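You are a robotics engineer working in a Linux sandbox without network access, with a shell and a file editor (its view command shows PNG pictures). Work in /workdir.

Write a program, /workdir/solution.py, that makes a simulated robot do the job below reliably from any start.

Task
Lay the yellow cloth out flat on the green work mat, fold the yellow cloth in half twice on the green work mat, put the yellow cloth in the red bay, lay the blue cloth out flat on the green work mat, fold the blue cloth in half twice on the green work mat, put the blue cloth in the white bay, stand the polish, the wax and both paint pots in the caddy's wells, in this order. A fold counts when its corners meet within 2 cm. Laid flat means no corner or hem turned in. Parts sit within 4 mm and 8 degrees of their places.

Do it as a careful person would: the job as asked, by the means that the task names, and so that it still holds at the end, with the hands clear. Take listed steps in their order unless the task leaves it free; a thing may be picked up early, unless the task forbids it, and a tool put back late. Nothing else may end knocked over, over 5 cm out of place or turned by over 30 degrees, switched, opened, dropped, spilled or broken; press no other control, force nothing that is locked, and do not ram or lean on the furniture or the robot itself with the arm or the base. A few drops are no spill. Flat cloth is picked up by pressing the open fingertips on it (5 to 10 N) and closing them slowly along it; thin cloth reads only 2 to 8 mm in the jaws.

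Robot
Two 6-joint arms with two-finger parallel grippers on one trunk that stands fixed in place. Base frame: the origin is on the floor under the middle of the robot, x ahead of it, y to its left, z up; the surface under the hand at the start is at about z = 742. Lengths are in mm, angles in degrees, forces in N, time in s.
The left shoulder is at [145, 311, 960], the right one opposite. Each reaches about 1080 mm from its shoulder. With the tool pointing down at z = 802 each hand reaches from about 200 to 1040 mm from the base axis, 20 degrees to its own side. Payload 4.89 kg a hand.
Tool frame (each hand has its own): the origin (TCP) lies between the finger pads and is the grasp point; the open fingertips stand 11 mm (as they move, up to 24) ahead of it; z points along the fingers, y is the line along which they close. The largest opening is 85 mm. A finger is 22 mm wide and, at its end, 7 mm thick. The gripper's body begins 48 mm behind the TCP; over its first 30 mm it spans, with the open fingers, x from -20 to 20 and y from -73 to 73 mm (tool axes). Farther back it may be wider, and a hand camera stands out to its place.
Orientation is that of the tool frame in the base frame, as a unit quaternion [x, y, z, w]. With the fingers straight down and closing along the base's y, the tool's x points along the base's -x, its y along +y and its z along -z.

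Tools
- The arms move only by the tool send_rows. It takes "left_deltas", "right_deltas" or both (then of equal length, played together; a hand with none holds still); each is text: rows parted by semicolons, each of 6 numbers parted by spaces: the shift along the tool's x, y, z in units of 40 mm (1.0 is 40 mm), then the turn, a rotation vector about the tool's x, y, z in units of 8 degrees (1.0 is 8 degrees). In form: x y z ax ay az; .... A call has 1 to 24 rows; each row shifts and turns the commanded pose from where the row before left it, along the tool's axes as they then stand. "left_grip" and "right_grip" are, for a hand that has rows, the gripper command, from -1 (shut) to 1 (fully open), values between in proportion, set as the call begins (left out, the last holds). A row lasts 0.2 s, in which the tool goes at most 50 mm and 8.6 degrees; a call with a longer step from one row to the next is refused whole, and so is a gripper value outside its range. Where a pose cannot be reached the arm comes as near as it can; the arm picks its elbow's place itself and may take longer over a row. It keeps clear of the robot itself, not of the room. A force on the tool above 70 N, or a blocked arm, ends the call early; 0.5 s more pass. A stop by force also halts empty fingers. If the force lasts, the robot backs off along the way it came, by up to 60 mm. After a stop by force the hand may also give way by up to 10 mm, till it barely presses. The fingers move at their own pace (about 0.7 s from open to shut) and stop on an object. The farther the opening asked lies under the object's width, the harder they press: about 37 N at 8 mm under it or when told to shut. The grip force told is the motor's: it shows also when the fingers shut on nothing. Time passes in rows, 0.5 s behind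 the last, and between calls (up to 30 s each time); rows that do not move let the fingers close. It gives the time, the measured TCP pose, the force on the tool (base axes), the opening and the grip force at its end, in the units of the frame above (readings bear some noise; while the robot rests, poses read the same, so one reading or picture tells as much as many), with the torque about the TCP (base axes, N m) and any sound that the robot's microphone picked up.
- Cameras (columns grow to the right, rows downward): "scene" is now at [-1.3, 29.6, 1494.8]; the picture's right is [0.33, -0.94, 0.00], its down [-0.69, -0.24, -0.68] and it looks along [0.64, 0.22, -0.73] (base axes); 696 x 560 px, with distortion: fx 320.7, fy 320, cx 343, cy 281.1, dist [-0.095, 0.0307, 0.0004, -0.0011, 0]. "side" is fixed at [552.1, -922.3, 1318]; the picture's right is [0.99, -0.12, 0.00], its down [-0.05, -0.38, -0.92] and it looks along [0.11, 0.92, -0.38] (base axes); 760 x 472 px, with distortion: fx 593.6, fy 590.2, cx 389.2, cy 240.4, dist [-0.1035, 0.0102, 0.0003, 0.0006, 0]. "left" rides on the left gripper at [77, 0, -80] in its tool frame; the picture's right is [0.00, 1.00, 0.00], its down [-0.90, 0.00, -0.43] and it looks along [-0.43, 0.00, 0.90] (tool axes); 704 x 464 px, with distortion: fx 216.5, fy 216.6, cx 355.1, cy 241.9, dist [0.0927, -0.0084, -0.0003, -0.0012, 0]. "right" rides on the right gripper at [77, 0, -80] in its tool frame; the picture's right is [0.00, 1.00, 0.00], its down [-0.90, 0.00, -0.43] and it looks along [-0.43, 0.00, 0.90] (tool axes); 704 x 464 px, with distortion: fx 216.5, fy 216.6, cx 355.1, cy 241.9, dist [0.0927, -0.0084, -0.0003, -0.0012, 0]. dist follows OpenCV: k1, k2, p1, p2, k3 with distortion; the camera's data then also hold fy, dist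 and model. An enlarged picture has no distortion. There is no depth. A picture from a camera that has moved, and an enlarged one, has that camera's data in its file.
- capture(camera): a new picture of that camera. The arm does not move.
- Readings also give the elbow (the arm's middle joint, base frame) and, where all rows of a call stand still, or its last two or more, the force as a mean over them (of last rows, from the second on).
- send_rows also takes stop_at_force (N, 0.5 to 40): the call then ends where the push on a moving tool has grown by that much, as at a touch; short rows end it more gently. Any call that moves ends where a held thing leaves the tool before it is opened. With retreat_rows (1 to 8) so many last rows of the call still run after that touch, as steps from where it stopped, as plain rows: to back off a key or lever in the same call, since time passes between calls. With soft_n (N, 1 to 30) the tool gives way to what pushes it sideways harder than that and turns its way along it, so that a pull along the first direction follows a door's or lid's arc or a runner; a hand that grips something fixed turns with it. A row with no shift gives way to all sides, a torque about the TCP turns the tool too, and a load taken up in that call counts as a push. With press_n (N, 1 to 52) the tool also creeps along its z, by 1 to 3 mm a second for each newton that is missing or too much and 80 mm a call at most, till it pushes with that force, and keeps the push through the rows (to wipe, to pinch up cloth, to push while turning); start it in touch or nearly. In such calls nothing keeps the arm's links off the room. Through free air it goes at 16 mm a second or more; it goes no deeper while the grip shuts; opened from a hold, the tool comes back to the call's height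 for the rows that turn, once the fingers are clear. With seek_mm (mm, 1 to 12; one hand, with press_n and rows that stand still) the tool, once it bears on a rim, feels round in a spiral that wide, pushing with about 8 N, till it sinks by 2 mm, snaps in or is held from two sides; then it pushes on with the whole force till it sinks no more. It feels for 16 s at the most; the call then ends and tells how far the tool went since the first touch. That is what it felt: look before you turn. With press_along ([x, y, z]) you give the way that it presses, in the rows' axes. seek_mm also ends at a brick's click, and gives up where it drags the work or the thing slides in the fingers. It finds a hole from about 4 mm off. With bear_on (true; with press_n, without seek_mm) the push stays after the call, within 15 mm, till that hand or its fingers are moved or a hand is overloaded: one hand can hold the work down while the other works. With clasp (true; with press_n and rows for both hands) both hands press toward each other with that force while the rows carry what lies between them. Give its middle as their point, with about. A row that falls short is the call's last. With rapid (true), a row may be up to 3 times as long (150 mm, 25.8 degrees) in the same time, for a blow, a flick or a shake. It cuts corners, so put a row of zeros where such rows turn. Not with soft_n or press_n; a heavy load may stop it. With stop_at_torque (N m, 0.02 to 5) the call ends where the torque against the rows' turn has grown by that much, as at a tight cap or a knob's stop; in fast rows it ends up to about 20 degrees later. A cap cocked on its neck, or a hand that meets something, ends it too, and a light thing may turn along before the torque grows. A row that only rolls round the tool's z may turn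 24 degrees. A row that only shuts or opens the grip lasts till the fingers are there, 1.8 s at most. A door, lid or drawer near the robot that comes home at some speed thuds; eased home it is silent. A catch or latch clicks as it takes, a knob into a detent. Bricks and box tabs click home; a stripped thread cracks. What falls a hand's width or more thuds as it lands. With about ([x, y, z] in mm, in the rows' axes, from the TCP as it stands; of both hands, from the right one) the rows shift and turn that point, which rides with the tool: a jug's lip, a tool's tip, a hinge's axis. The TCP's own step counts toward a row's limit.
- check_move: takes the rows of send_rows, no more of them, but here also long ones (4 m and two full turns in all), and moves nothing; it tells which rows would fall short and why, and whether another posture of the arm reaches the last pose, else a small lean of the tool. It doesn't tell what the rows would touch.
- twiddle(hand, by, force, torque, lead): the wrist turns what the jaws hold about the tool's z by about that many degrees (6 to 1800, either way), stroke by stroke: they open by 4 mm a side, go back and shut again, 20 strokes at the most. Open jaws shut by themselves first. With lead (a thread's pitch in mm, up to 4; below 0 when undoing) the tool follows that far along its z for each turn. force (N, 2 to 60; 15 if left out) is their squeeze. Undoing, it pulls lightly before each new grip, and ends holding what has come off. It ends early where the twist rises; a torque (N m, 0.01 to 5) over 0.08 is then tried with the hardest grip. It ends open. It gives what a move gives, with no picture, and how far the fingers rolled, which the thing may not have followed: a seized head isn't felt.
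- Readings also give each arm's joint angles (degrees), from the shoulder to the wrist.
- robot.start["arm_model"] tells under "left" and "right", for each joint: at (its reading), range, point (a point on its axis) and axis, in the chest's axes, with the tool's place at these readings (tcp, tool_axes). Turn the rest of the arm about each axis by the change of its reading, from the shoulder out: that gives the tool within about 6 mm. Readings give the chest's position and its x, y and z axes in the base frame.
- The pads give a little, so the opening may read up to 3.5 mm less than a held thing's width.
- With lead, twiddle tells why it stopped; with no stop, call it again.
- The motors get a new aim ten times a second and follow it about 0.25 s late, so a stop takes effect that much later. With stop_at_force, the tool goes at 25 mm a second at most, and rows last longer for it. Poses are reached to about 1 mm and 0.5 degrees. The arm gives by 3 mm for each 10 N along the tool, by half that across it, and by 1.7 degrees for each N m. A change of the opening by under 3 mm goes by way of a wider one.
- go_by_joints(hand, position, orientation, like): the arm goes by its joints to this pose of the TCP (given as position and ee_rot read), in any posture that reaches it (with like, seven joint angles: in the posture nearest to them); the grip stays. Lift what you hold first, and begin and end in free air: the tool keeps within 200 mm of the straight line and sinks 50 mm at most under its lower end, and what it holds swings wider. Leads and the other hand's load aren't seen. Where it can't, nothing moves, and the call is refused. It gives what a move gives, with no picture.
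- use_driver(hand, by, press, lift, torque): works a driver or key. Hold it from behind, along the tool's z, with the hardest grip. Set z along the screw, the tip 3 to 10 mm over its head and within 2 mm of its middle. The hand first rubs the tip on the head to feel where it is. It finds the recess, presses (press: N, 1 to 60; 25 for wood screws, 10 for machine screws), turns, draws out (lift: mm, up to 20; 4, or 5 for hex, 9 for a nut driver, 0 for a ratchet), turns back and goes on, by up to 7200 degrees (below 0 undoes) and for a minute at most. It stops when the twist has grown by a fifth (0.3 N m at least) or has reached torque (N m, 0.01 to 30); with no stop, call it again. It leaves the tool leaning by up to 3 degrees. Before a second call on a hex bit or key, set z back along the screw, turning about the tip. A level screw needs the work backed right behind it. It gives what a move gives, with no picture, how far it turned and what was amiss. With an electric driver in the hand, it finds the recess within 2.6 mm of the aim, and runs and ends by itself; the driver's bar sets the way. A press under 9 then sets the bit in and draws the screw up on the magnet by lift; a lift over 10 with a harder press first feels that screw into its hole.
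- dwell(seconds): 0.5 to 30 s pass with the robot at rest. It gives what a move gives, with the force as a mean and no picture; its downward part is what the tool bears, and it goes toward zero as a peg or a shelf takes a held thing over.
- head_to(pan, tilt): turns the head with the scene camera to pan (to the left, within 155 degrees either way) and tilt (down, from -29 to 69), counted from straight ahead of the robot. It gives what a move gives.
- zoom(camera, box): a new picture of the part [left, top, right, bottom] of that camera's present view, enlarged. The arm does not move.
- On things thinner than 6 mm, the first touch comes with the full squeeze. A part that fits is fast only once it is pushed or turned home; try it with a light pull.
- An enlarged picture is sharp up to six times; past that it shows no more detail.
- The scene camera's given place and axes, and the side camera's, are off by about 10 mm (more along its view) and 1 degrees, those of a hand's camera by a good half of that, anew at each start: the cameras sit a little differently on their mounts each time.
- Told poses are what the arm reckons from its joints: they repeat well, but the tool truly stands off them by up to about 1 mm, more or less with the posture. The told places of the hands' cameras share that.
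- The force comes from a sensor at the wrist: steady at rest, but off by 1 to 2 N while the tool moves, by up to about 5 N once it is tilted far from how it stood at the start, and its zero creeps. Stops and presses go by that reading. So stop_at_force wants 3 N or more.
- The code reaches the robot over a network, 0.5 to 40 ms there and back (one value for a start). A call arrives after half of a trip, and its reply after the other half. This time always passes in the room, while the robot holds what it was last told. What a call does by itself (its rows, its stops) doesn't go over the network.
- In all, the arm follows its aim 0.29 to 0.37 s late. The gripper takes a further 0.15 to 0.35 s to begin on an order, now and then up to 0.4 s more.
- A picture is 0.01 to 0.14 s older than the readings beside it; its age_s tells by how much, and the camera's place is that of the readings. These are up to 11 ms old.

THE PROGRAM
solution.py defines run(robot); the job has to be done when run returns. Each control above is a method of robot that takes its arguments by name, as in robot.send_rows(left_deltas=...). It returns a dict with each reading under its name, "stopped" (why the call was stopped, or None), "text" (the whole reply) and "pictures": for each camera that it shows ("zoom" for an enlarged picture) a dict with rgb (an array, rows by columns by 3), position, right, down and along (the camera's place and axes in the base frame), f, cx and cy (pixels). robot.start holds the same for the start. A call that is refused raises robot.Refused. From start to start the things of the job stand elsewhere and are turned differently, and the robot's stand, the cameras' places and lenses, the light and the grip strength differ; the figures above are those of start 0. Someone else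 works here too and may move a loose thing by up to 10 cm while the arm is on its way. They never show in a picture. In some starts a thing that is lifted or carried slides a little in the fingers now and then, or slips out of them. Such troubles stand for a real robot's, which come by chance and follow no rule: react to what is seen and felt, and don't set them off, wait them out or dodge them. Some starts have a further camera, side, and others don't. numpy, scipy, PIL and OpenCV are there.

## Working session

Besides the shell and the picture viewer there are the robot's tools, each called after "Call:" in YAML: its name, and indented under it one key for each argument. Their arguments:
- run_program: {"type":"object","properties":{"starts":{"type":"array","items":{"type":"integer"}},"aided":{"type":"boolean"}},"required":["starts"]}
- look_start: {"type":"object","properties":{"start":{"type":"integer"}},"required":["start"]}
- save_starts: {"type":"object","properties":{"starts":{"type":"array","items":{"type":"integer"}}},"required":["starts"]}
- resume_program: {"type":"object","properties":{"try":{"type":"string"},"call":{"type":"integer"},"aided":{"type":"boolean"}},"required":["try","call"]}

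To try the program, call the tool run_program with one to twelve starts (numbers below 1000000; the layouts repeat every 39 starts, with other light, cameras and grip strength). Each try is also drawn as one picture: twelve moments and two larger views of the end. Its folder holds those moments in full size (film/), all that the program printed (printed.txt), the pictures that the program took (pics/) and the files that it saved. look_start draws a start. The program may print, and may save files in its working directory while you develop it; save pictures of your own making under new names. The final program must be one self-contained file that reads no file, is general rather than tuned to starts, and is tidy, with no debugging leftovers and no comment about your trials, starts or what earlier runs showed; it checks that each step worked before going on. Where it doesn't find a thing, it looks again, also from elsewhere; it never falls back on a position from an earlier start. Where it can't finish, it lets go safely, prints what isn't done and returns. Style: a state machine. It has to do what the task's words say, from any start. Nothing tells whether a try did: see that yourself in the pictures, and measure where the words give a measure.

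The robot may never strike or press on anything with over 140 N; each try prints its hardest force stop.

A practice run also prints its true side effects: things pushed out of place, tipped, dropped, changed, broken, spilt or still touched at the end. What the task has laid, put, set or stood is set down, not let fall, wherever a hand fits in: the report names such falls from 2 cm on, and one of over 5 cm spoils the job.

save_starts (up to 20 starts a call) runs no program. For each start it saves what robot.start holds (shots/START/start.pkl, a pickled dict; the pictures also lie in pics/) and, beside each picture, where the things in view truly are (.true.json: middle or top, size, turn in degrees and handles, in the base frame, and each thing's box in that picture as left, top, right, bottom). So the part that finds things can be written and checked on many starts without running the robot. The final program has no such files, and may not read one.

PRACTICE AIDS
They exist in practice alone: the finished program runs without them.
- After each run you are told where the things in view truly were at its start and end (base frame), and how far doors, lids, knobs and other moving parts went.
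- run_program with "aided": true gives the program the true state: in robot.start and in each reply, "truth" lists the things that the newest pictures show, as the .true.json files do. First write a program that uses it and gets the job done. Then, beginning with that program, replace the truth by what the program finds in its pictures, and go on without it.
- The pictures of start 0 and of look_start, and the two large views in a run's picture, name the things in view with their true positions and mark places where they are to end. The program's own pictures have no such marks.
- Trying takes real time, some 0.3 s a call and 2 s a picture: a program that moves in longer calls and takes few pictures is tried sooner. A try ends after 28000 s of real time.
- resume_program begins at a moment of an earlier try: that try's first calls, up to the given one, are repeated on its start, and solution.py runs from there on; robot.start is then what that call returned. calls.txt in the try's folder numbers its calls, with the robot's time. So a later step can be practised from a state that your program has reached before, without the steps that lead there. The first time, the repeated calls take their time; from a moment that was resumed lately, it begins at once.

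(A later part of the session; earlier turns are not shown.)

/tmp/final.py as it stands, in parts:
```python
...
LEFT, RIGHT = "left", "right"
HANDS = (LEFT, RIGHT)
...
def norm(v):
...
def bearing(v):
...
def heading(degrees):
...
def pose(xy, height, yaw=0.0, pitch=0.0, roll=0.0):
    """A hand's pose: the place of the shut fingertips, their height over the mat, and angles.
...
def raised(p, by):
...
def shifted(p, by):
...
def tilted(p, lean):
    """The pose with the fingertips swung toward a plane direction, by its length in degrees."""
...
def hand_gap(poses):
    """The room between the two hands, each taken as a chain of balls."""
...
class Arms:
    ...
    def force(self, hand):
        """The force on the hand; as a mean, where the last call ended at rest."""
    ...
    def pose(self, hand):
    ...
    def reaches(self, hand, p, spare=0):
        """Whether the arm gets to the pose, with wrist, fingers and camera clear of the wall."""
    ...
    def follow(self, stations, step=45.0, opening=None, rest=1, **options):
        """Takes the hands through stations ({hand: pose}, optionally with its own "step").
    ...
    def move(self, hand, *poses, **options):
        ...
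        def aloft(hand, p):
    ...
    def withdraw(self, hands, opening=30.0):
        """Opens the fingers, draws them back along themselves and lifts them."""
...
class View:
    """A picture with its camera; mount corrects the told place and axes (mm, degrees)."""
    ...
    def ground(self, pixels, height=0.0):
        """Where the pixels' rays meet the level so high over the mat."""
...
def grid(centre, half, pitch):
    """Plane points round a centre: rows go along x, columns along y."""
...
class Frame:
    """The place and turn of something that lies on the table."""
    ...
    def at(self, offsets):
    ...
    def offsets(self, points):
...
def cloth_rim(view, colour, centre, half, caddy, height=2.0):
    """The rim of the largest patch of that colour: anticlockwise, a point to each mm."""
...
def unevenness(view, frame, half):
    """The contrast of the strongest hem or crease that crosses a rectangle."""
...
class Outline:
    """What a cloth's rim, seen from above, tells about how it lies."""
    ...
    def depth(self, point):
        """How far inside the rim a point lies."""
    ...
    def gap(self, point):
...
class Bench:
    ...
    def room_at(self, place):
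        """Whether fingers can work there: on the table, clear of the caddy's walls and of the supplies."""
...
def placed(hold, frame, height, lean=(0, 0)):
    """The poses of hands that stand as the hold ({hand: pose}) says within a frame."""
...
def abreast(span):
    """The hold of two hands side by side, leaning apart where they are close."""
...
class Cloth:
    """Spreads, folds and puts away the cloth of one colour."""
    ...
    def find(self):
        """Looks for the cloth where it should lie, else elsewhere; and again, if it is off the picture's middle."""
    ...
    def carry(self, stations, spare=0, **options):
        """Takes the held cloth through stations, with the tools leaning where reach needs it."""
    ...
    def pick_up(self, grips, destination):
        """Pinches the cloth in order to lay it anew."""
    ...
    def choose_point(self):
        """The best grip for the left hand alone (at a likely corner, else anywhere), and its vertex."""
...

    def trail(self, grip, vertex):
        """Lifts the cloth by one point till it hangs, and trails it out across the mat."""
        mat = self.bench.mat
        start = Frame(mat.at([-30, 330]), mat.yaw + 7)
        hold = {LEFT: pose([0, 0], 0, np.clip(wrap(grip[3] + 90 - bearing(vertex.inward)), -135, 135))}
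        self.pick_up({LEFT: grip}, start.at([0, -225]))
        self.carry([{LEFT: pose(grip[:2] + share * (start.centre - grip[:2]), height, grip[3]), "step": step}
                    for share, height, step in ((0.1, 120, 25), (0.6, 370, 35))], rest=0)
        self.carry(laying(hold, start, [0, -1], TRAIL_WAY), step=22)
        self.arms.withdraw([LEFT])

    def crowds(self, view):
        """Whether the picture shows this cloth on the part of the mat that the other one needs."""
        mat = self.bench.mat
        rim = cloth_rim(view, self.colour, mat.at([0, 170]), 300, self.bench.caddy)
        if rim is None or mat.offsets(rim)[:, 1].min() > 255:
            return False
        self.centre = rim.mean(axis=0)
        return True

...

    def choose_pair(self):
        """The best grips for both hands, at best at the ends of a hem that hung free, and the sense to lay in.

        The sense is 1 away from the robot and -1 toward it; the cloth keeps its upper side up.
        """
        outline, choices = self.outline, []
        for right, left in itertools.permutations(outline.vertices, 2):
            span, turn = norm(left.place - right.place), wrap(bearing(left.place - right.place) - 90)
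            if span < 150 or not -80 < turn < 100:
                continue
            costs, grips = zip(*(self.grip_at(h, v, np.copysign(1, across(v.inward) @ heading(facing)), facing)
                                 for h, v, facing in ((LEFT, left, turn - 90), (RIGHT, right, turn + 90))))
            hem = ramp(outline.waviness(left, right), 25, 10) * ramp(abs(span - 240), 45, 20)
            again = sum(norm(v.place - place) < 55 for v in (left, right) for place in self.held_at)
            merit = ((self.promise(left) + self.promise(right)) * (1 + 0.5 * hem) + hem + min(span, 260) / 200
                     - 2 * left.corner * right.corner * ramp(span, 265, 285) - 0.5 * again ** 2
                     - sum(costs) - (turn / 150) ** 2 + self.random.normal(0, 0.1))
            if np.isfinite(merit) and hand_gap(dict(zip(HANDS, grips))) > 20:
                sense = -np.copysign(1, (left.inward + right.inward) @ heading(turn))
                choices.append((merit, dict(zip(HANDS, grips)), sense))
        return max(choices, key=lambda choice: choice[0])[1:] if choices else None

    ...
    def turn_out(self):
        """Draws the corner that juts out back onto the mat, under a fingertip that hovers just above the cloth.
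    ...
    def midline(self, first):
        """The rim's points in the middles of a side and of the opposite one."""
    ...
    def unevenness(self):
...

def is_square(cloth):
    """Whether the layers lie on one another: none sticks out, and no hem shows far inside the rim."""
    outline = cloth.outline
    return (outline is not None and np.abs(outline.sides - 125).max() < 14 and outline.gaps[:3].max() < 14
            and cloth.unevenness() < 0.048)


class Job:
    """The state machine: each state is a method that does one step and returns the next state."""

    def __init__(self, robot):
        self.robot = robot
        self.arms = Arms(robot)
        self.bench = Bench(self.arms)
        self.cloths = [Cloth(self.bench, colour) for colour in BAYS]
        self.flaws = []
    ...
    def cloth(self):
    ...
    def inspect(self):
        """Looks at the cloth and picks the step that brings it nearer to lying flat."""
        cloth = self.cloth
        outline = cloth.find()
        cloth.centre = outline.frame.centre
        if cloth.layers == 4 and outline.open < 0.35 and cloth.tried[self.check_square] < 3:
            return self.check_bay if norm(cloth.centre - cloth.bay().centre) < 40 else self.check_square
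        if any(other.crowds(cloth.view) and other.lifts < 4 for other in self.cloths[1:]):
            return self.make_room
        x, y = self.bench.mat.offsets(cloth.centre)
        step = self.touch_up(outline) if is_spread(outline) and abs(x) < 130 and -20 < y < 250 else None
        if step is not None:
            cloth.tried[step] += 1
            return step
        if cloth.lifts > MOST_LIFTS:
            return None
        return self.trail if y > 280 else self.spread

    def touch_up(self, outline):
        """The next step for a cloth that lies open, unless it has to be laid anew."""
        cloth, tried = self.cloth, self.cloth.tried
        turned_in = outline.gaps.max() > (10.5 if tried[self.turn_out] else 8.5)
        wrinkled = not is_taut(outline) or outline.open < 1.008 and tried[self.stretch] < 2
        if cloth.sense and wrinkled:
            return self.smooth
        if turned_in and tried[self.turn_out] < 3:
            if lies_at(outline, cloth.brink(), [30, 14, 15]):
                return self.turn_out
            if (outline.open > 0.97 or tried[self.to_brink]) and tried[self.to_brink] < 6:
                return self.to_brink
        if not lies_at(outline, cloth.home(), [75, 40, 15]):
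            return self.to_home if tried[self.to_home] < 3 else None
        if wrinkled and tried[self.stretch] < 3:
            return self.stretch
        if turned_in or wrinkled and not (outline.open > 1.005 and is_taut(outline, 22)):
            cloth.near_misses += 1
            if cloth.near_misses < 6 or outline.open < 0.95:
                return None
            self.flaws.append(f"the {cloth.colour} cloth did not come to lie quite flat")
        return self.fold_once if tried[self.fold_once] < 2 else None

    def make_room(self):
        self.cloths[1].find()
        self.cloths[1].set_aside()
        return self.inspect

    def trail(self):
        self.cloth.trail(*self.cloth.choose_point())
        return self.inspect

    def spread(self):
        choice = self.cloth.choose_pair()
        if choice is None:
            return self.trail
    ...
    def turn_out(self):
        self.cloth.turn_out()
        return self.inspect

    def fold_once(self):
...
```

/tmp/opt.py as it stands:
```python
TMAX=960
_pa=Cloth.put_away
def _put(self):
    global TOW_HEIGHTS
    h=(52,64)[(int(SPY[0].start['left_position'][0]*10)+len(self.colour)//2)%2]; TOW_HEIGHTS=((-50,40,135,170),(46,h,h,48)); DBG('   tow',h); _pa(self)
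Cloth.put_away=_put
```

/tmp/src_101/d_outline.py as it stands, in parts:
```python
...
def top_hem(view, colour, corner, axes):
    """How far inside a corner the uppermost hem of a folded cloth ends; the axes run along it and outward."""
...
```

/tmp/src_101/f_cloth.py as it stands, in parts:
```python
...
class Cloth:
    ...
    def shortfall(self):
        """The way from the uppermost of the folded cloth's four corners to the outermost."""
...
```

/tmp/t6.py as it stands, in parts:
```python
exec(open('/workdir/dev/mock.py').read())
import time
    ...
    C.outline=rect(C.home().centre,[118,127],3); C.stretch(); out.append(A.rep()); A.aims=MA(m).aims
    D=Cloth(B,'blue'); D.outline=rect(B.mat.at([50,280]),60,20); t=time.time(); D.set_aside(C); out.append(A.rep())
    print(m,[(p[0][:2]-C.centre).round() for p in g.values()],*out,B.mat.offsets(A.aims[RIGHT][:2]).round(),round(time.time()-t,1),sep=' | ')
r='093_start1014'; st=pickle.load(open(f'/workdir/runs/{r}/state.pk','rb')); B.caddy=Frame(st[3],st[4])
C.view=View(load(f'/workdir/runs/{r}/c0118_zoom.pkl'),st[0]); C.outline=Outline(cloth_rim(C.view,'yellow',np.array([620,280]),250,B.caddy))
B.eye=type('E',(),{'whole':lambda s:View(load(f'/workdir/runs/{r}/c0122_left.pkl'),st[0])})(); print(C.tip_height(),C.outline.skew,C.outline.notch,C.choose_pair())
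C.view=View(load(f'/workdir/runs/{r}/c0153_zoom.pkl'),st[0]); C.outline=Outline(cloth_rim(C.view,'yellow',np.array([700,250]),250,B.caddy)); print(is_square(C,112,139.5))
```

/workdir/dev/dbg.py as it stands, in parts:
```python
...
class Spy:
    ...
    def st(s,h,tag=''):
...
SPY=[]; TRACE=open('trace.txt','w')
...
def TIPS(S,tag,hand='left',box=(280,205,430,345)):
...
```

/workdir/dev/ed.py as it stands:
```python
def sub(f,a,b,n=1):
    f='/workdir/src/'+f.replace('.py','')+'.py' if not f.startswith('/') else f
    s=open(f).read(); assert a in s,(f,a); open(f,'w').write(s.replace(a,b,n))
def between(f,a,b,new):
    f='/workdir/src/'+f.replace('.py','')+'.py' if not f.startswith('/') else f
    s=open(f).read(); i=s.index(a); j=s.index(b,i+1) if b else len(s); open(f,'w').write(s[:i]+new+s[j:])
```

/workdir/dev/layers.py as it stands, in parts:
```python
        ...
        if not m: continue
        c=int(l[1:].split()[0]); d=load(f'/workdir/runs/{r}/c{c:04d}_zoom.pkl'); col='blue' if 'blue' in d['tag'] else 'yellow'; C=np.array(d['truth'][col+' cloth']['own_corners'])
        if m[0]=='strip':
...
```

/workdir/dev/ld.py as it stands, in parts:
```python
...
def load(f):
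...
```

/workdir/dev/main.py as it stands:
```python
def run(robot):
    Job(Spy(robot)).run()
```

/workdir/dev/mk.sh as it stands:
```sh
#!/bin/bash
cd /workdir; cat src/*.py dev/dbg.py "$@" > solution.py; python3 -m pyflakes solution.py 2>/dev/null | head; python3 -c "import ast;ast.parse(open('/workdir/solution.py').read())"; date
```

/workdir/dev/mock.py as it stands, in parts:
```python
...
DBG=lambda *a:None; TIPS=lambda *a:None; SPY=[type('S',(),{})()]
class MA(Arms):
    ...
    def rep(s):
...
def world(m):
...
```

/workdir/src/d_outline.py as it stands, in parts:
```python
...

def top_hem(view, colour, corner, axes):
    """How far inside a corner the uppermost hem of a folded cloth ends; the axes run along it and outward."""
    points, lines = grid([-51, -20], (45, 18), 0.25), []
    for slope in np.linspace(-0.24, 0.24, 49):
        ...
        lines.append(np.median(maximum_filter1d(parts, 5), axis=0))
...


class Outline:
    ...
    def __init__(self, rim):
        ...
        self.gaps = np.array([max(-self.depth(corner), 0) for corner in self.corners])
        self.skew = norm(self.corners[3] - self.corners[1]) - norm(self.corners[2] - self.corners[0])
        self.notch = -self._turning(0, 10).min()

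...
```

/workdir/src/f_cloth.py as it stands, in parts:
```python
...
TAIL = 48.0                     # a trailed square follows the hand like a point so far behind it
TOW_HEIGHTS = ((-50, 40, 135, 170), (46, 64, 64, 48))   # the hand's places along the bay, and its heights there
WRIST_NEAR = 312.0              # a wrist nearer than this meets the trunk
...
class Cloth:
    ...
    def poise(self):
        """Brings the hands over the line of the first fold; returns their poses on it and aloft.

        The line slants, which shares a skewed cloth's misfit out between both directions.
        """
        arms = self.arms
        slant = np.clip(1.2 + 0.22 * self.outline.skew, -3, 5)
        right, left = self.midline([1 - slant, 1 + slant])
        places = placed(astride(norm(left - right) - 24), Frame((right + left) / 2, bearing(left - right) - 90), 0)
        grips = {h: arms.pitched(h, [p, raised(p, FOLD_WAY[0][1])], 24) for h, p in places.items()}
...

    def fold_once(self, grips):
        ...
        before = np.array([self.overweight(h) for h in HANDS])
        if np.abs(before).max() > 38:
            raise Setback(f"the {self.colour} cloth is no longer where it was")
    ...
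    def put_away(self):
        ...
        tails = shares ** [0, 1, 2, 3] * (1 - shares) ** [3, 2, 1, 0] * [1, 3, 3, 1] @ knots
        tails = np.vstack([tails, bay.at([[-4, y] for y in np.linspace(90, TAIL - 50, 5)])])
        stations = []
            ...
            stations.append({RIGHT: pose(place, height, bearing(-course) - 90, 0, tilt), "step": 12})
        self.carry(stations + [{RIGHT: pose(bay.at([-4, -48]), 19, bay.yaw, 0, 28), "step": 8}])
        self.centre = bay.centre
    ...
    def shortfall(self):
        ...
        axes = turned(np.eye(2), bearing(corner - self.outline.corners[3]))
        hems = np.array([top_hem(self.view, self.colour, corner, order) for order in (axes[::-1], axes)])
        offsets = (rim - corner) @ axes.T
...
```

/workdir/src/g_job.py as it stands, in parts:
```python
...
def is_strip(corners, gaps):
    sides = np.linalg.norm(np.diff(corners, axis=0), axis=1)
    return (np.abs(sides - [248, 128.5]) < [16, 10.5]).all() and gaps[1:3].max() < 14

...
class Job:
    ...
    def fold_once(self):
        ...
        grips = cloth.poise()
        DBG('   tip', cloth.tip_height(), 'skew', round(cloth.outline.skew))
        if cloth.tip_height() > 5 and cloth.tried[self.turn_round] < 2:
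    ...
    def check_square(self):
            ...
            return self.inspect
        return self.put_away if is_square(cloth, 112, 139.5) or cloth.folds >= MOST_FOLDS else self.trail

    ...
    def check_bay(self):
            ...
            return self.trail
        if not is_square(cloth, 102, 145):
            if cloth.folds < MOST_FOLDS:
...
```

```bash
cd /workdir; cat > /tmp/ed1.py <<'EOF'
exec(open('/workdir/dev/ed.py').read())
F='f_cloth'; J='g_job'; O='d_outline'
sub(F,'''        """Brings the hands over the line of the first fold; returns their poses on it and aloft.

        The line slants, which shares a skewed cloth's misfit out between both directions.
        """
        arms = self.arms
        slant = np.clip(1.2 + 0.22 * self.outline.skew, -3, 5)
        right, left = self.midline([1 - slant, 1 + slant])
''','''        """Brings the hands over the line of the first fold; returns their poses on it and aloft."""
        arms = self.arms
        right, left = self.midline([0.5, -1.5])
''')
sub(O,'''        self.skew = norm(self.corners[3] - self.corners[1]) - norm(self.corners[2] - self.corners[0])
''','')
sub(J,", 'skew', round(cloth.outline.skew))",")")
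sub(J,"np.abs(sides - [248, 128.5]) < [16, 10.5]","np.abs(sides - [248, 127.5]) < [16, 9.5]")
sub(F,"np.abs(before).max() > 38","np.abs(before).max() > 32")
sub(O,'''def top_hem(view, colour, corner, axes):''','''def top_hem(view, colour, corner, axes, depth):''')
sub(O,"grid([-51, -20], (45, 18), 0.25)","grid([-51, -1 - depth / 2], (45, depth / 2 - 1), 0.25)")
sub(F,"top_hem(self.view, self.colour, corner, order) for order in (axes[::-1], axes)","top_hem(self.view, self.colour, corner, *side) for side in ((axes[::-1], 26), (axes, 38))")
between(J,"def is_square","class Job",'''def is_square(cloth, shortest):
    """Whether the layers lie on one another: none sticks out, and no hem shows far inside the rim."""
    outline = cloth.outline
    DBG('   shortfall', cloth.shortfall())
    return (shortest < outline.sides.min() and outline.sides.max() < 139.5 and (outline.gaps[:3] < [14, 14, 10]).all()
            and cloth.unevenness() < 0.085 and norm(cloth.shortfall()) < 17.5)


''')
sub(J,"is_square(cloth, 112, 139.5)","is_square(cloth, 112)")
sub(J,"is_square(cloth, 102, 145)","is_square(cloth, 96)")
sub(F,"TOW_HEIGHTS = ((-50, 40, 135, 170), (46, 64, 64, 48))","TOW_HEIGHTS = ((-41, 40, 135, 170), (46, 54, 54, 48))")
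sub(F,"TAIL - 50, 5","TAIL - 41, 5")
sub(F,"bay.at([-4, -48])","bay.at([-4, -39])")
sub(J,"(outline.open > 0.97 or tried[self.to_brink]) and","(outline.open > 0.97 or cloth.ear) and")
sub(J,"if wrinkled and tried[self.stretch] < 3:","if wrinkled and tried[self.stretch] < (3 if outline.open > 0.975 else 1):")
sub(J,'''        self.cloth.turn_out()
''','''        self.cloth.turn_out()
        self.cloth.tried[self.stretch] = 0
''')
between(F,"    def crowds(","    def choose_pair",'''    def crowds(self, other):
        """Whether the other cloth's last picture shows this one in its way, or still clinging to it."""
        mat = self.bench.mat
        rim = cloth_rim(other.view, self.colour, mat.at([0, 170]), 300, self.bench.caddy)
        if rim is None:
            return False
        clings = self.lifts and min(map(other.outline.gap, rim[::3])) < 5
        self.centre = rim.mean(axis=0) if clings or mat.offsets(rim)[:, 1].min() < 255 else None
        return self.centre is not None

    def set_aside(self):
        """Lifts the cloth and lowers it in a heap beside the mat."""
        grip, place = self.choose_point()[0], self.bench.mat.at([130, 410])
        above = tilted(pose(place, 385), [0, 24])
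        self.pick_up({LEFT: grip}, None)
        self.carry([{LEFT: p} for p in (raised(grip, 100), pose(grip, 385), above, raised(above, -345))], step=20)
        self.arms.withdraw([LEFT])

    def grips_at_snag(self, other):
        """Grips on this cloth and the other, to either side of where they touch, if the hands have room there."""
        snag = min(self.outline.rim[::3], key=other.outline.gap)
        left, right = (max(snag + 85 * heading(np.arange(0, 360, 6)).T, key=c.outline.depth) for c in (self, other))
        grips = placed(abreast(norm(left - right)), Frame((left + right) / 2, bearing(left - right) - 90), 0)
        if other.outline.gap(snag) > 12 or left[1] - right[1] < 90 or hand_gap(grips) < 15:
            return None
        return grips if all(self.arms.reaches(h, p) and self.bench.room_at(p[:2]) for h, p in grips.items()) else None

    def tug_loose(self, grips):
        """Draws two cloths that have snagged apart."""
        lifted = {h: raised(p, 50) for h, p in grips.items()}
        self.pick_up(grips, None)
        self.carry([lifted], step=20)
        self.arms.move(RIGHT, shifted(lifted[RIGHT], 0.8 * (grips[RIGHT] - grips[LEFT])), step=5, stop_at_force=38)
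        DBG('   tug', self.arms.force(LEFT), self.arms.force(RIGHT), self.arms.pose(RIGHT) - lifted[RIGHT]); TIPS(SPY[0], 'tug', RIGHT, (0, 0, 704, 464))
        self.arms.follow([lifted, {h: raised(p, 25) for h, p in grips.items()}], step=15)
        self.arms.withdraw(HANDS)

''')
sub(J,'''        if any(other.crowds(cloth.view) and other.lifts < 4 for other in self.cloths[1:]):
            return self.make_room
''','''        if any(other.crowds(cloth) for other in self.cloths[1:]):
            return self.make_room if self.cloths[1].lifts < 8 else None
''')
between(J,"    def make_room","    def trail",'''    def make_room(self):
        """Sets the waiting cloth aside; if that was done in vain, it has snagged on the other."""
        waiting = self.cloths[1]
        waiting.find()
        grips = waiting.grips_at_snag(self.cloth) if waiting.lifts % 2 else None
        if grips is None:
            waiting.set_aside()
        else:
            waiting.tug_loose(grips)
        return self.inspect

''')
EOF
python3 /tmp/ed1.py; cat > /tmp/t7.py <<'EOF'
exec(open('/workdir/dev/mock.py').read())
r='101_start1029'; st=pickle.load(open(f'/workdir/runs/{r}/state.pk','rb'))
for cy,cb in ((76,78),(98,100),(116,116),(135,137),(156,156),(171,173),(194,194),(277,277),(294,294),(311,311)):
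    A,B=world((540,145)); B.caddy=Frame(st[3],st[4]); B.mat=Frame(st[1],st[2])
    C=Cloth(B,'yellow'); D=Cloth(B,'blue'); D.lifts=1
    for K,c in ((C,cy),(D,cb)):
        K.view=View(load(f'/workdir/runs/{r}/c{c:04d}_zoom.pkl'),st[0]); rim=cloth_rim(K.view,K.colour,K.view.ground(K.view.size/2),325,B.caddy); K.outline=None if rim is None else Outline(rim)
    if D.outline is None: print(cy,'none',D.crowds(C)); continue
    g=D.grips_at_snag(C); print(cy,D.crowds(C),round(min(map(C.outline.gap,D.outline.rim)),1),g and [(p.round(),round(K.outline.depth(p[:2]))) for p,K in zip(g.values(),(D,C))])
    if g: D.tug_loose(g); print('   ',A.rep())
EOF
python3 /tmp/t7.py; sed -i 's/D.set_aside(C)/D.set_aside()/; s/C.outline.skew,//; s/is_square(C,112,139.5)/is_square(C,112)/' /tmp/t6.py; python3 /tmp/t6.py | cut -c1-250; python3 dev/final.py /tmp/final_check.py
```

```text
76 True 0.1 [(array([ 547.,  413.,    0., -102.,    7.,    0.]), 65), (array([512., 247.,   0.,  78.,  12.,   0.]), 46)]
    n91 gap 76 bad [0, 0] st [510, 661] wx 434
98 True 1.6 [(array([ 603.,  432.,    0., -123.,    7.,    0.]), 21), (array([511., 291.,   0.,  57.,  12.,   0.]), 37)]
    n92 gap 73 bad [0, 0] st [515, 689] wx 407
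116 True 2.2 None
135 True 0.4 [(array([562., 354.,   0., -63.,  15.,   0.]), 11), (array([610., 259.,   0., 117.,  25.,   0.]), 82)]
    n85 gap 47 bad [0, 0] st [509, 736] wx 439
156 True 1.5 None
171 True 0.4 [(array([ 578.,  461.,    0., -102.,    7.,    0.]), 38), (array([543., 295.,   0.,  78.,  12.,   0.]), 62)]
    n92 gap 76 bad [0, 0] st [512, 718] wx 436
194 True 2.3 None
277 True 1.4 None
294 True 1.6 [(array([ 544.,  401.,    0., -105.,   12.,    0.]), 41), (array([507., 263.,   0.,  75.,  21.,   0.]), 76)]
    n89 gap 72 bad [0, 0] st [509, 630] wx 431
311 True 1.0 [(array([534., 431.,   0., -96.,  12.,   0.]), 2), (array([518., 285.,   0.,  84.,  19.,   0.]), 74)]
    n89 gap 73 bad [0, 0] st [507, 666] wx 433
(490, 95) | [array([ -7., 115.]), array([   6., -115.])] | n70 gap 56 bad [0, 0] st [568, 646] wx 324 | n96 gap 30 bad [0, 0] st [497, 653] wx 436 | n38 gap 15 bad [0, 0] st [584, 500] wx 410 | n78 gap 426 bad [0, 0] st [599, 358] wx 430 | [ -60. -42
(490, 195) | [array([ -7., 115.]), array([   6., -115.])] | n70 gap 56 bad [0, 0] st [543, 704] wx 324 | n96 gap 14 bad [0, 0] st [470, 724] wx 436 | n49 gap 20 bad [0, 0] st [479, 727] wx 382 | n79 gap 426 bad [0, 0] st [598, 386] wx 430 | [ -60. -4
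(490, 295) | [array([ -7., 115.]), array([   6., -115.])] | n70 gap 56 bad [0, 0] st [534, 769] wx 324 | n101 gap 17 bad [0, 0] st [459, 782] wx 436 | n42 gap 13 bad [0, 0] st [508, 646] wx 401 | n83 gap 403 bad [0, 0] st [613, 432] wx 430 | [ -60. -
(540, 145) | [array([ -7., 115.]), array([   6., -115.])] | n70 gap 56 bad [0, 0] st [560, 679] wx 331 | n96 gap 22 bad [0, 0] st [517, 708] wx 438 | n49 gap 24 bad [0, 0] st [521, 695] wx 410 | n83 gap 434 bad [0, 0] st [636, 370] wx 430 | [-110. -4
(540, 245) | [array([ -7., 115.]), array([   6., -115.])] | n70 gap 56 bad [0, 0] st [543, 740] wx 331 | n101 gap 24 bad [0, 0] st [498, 762] wx 438 | n42 gap 18 bad [0, 0] st [550, 618] wx 429 | n83 gap 415 bad [0, 0] st [643, 407] wx 430 | [-110. -
(590, 195) | [array([ -7., 115.]), array([   6., -115.])] | n70 gap 56 bad [0, 0] st [596, 747] wx 381 | n96 gap 14 bad [0, 0] st [542, 744] wx 438 | n42 gap 22 bad [0, 0] st [566, 577] wx 428 | n83 gap 429 bad [0, 0] st [679, 386] wx 430 | [-160. -4
(640, 45) | [array([ -7., 115.]), array([   6., -115.])] | n71 gap 56 bad [0, 0] st [680, 712] wx 431 | n96 gap 37 bad [0, 0] st [622, 665] wx 440 | n45 gap 16 bad [0, 0] st [625, 644] wx 431 | n82 gap 461 bad [0, 0] st [726, 351] wx 430 | [-210. -42
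(640, 195) | [array([ -7., 115.]), array([   6., -115.])] | n71 gap 56 bad [0, 0] st [643, 767] wx 431 | n96 gap 15 bad [0, 0] st [581, 764] wx 440 | n42 gap 22 bad [0, 0] st [594, 595] wx 432 | n83 gap 438 bad [0, 0] st [721, 386] wx 430 | [-210. -4
(640, 245) | [array([ -7., 115.]), array([   6., -115.])] | n71 gap 56 bad [0, 0] st [637, 757] wx 431 | n101 gap 25 bad [0, 0] st [574, 781] wx 440 | n42 gap 18 bad [0, 0] st [580, 635] wx 432 | n83 gap 429 bad [0, 0] st [726, 407] wx 430 | [-210. -
(690, 195) | [array([ -7., 115.]), array([   6., -115.])] | n71 gap 56 bad [0, 0] st [691, 768] wx 443 | n96 gap 15 bad [0, 0] st [623, 800] wx 443 | n49 gap 24 bad [0, 0] st [627, 778] wx 433 | n83 gap 450 bad [0, 0] st [764, 386] wx 430 | [-260. -4
(740, 145) | [array([ -7., 115.]), array([   6., -115.])] | n71 gap 56 bad [0, 0] st [747, 767] wx 446 | n96 gap 22 bad [0, 0] st [675, 804] wx 446 | n45 gap 12 bad [0, 0] st [679, 781] wx 438 | n83 gap 473 bad [0, 0] st [788, 370] wx 430 | [-310. -4
8 18.594685270505455 ({'left': array([718.8, 388.5,   0. , -91. ,   0. ,   0. ]), 'right': array([721.6, 160.8,   0. ,  93.4,   0. ,   0. ])}, np.float64(1.0))
True
unused [] long [992, 1219] lines 1815
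```

```bash
cd /workdir; cat > /tmp/ed2.py <<'EOF'
exec(open('/workdir/dev/ed.py').read())
F='f_cloth'
sub(F,"clings = self.lifts and min(","clings = self.lifts and other.lifts and min(")
between(F,"        if other.outline.gap(snag) > 12","    def tug_loose",'''        fit = other.outline.gap(snag) < 12 < self.outline.depth(left) and left[1] - right[1] > 90
        room = all(self.arms.reaches(h, p) and self.bench.room_at(p[:2]) for h, p in grips.items())
        return grips if fit and room and hand_gap(grips) > 15 else None

''')
sub(F,'''        hems = np.array([top_hem(self.view, self.colour, corner, *side) for side in ((axes[::-1], 26), (axes, 38))])
''','''        searches = (axes[::-1], 26), (axes, 38)
        hems = np.array([top_hem(self.view, self.colour, corner, *search) for search in searches])
''')
EOF
python3 /tmp/ed2.py; python3 /tmp/t7.py | cut -c1-60; python3 dev/final.py /tmp/final_check.py; echo 'TMAX=1800' > /tmp/opt.py; dev/mk.sh dev/main.py /tmp/opt.py; grep -n "truth" src/*.py; df -h /workdir | tail -1
```

```text
76 True 0.1 [(array([ 547.,  413.,    0., -102.,    7.,    0
    n91 gap 76 bad [0, 0] st [510, 661] wx 434
98 True 1.6 [(array([ 603.,  432.,    0., -123.,    7.,    0
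    n92 gap 73 bad [0, 0] st [515, 689] wx 407
116 False 2.2 None
135 True 0.4 None
156 False 1.5 None
171 True 0.4 [(array([ 578.,  461.,    0., -102.,    7.,    
    n92 gap 76 bad [0, 0] st [512, 718] wx 436
194 False 2.3 None
277 True 1.4 None
294 True 1.6 [(array([ 544.,  401.,    0., -105.,   12.,    
    n89 gap 72 bad [0, 0] st [509, 630] wx 431
311 True 1.0 None
unused [] long [992, 1219] lines 1816
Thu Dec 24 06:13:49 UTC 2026
/dev/vda        252G  8.4G   73G  11% /
```

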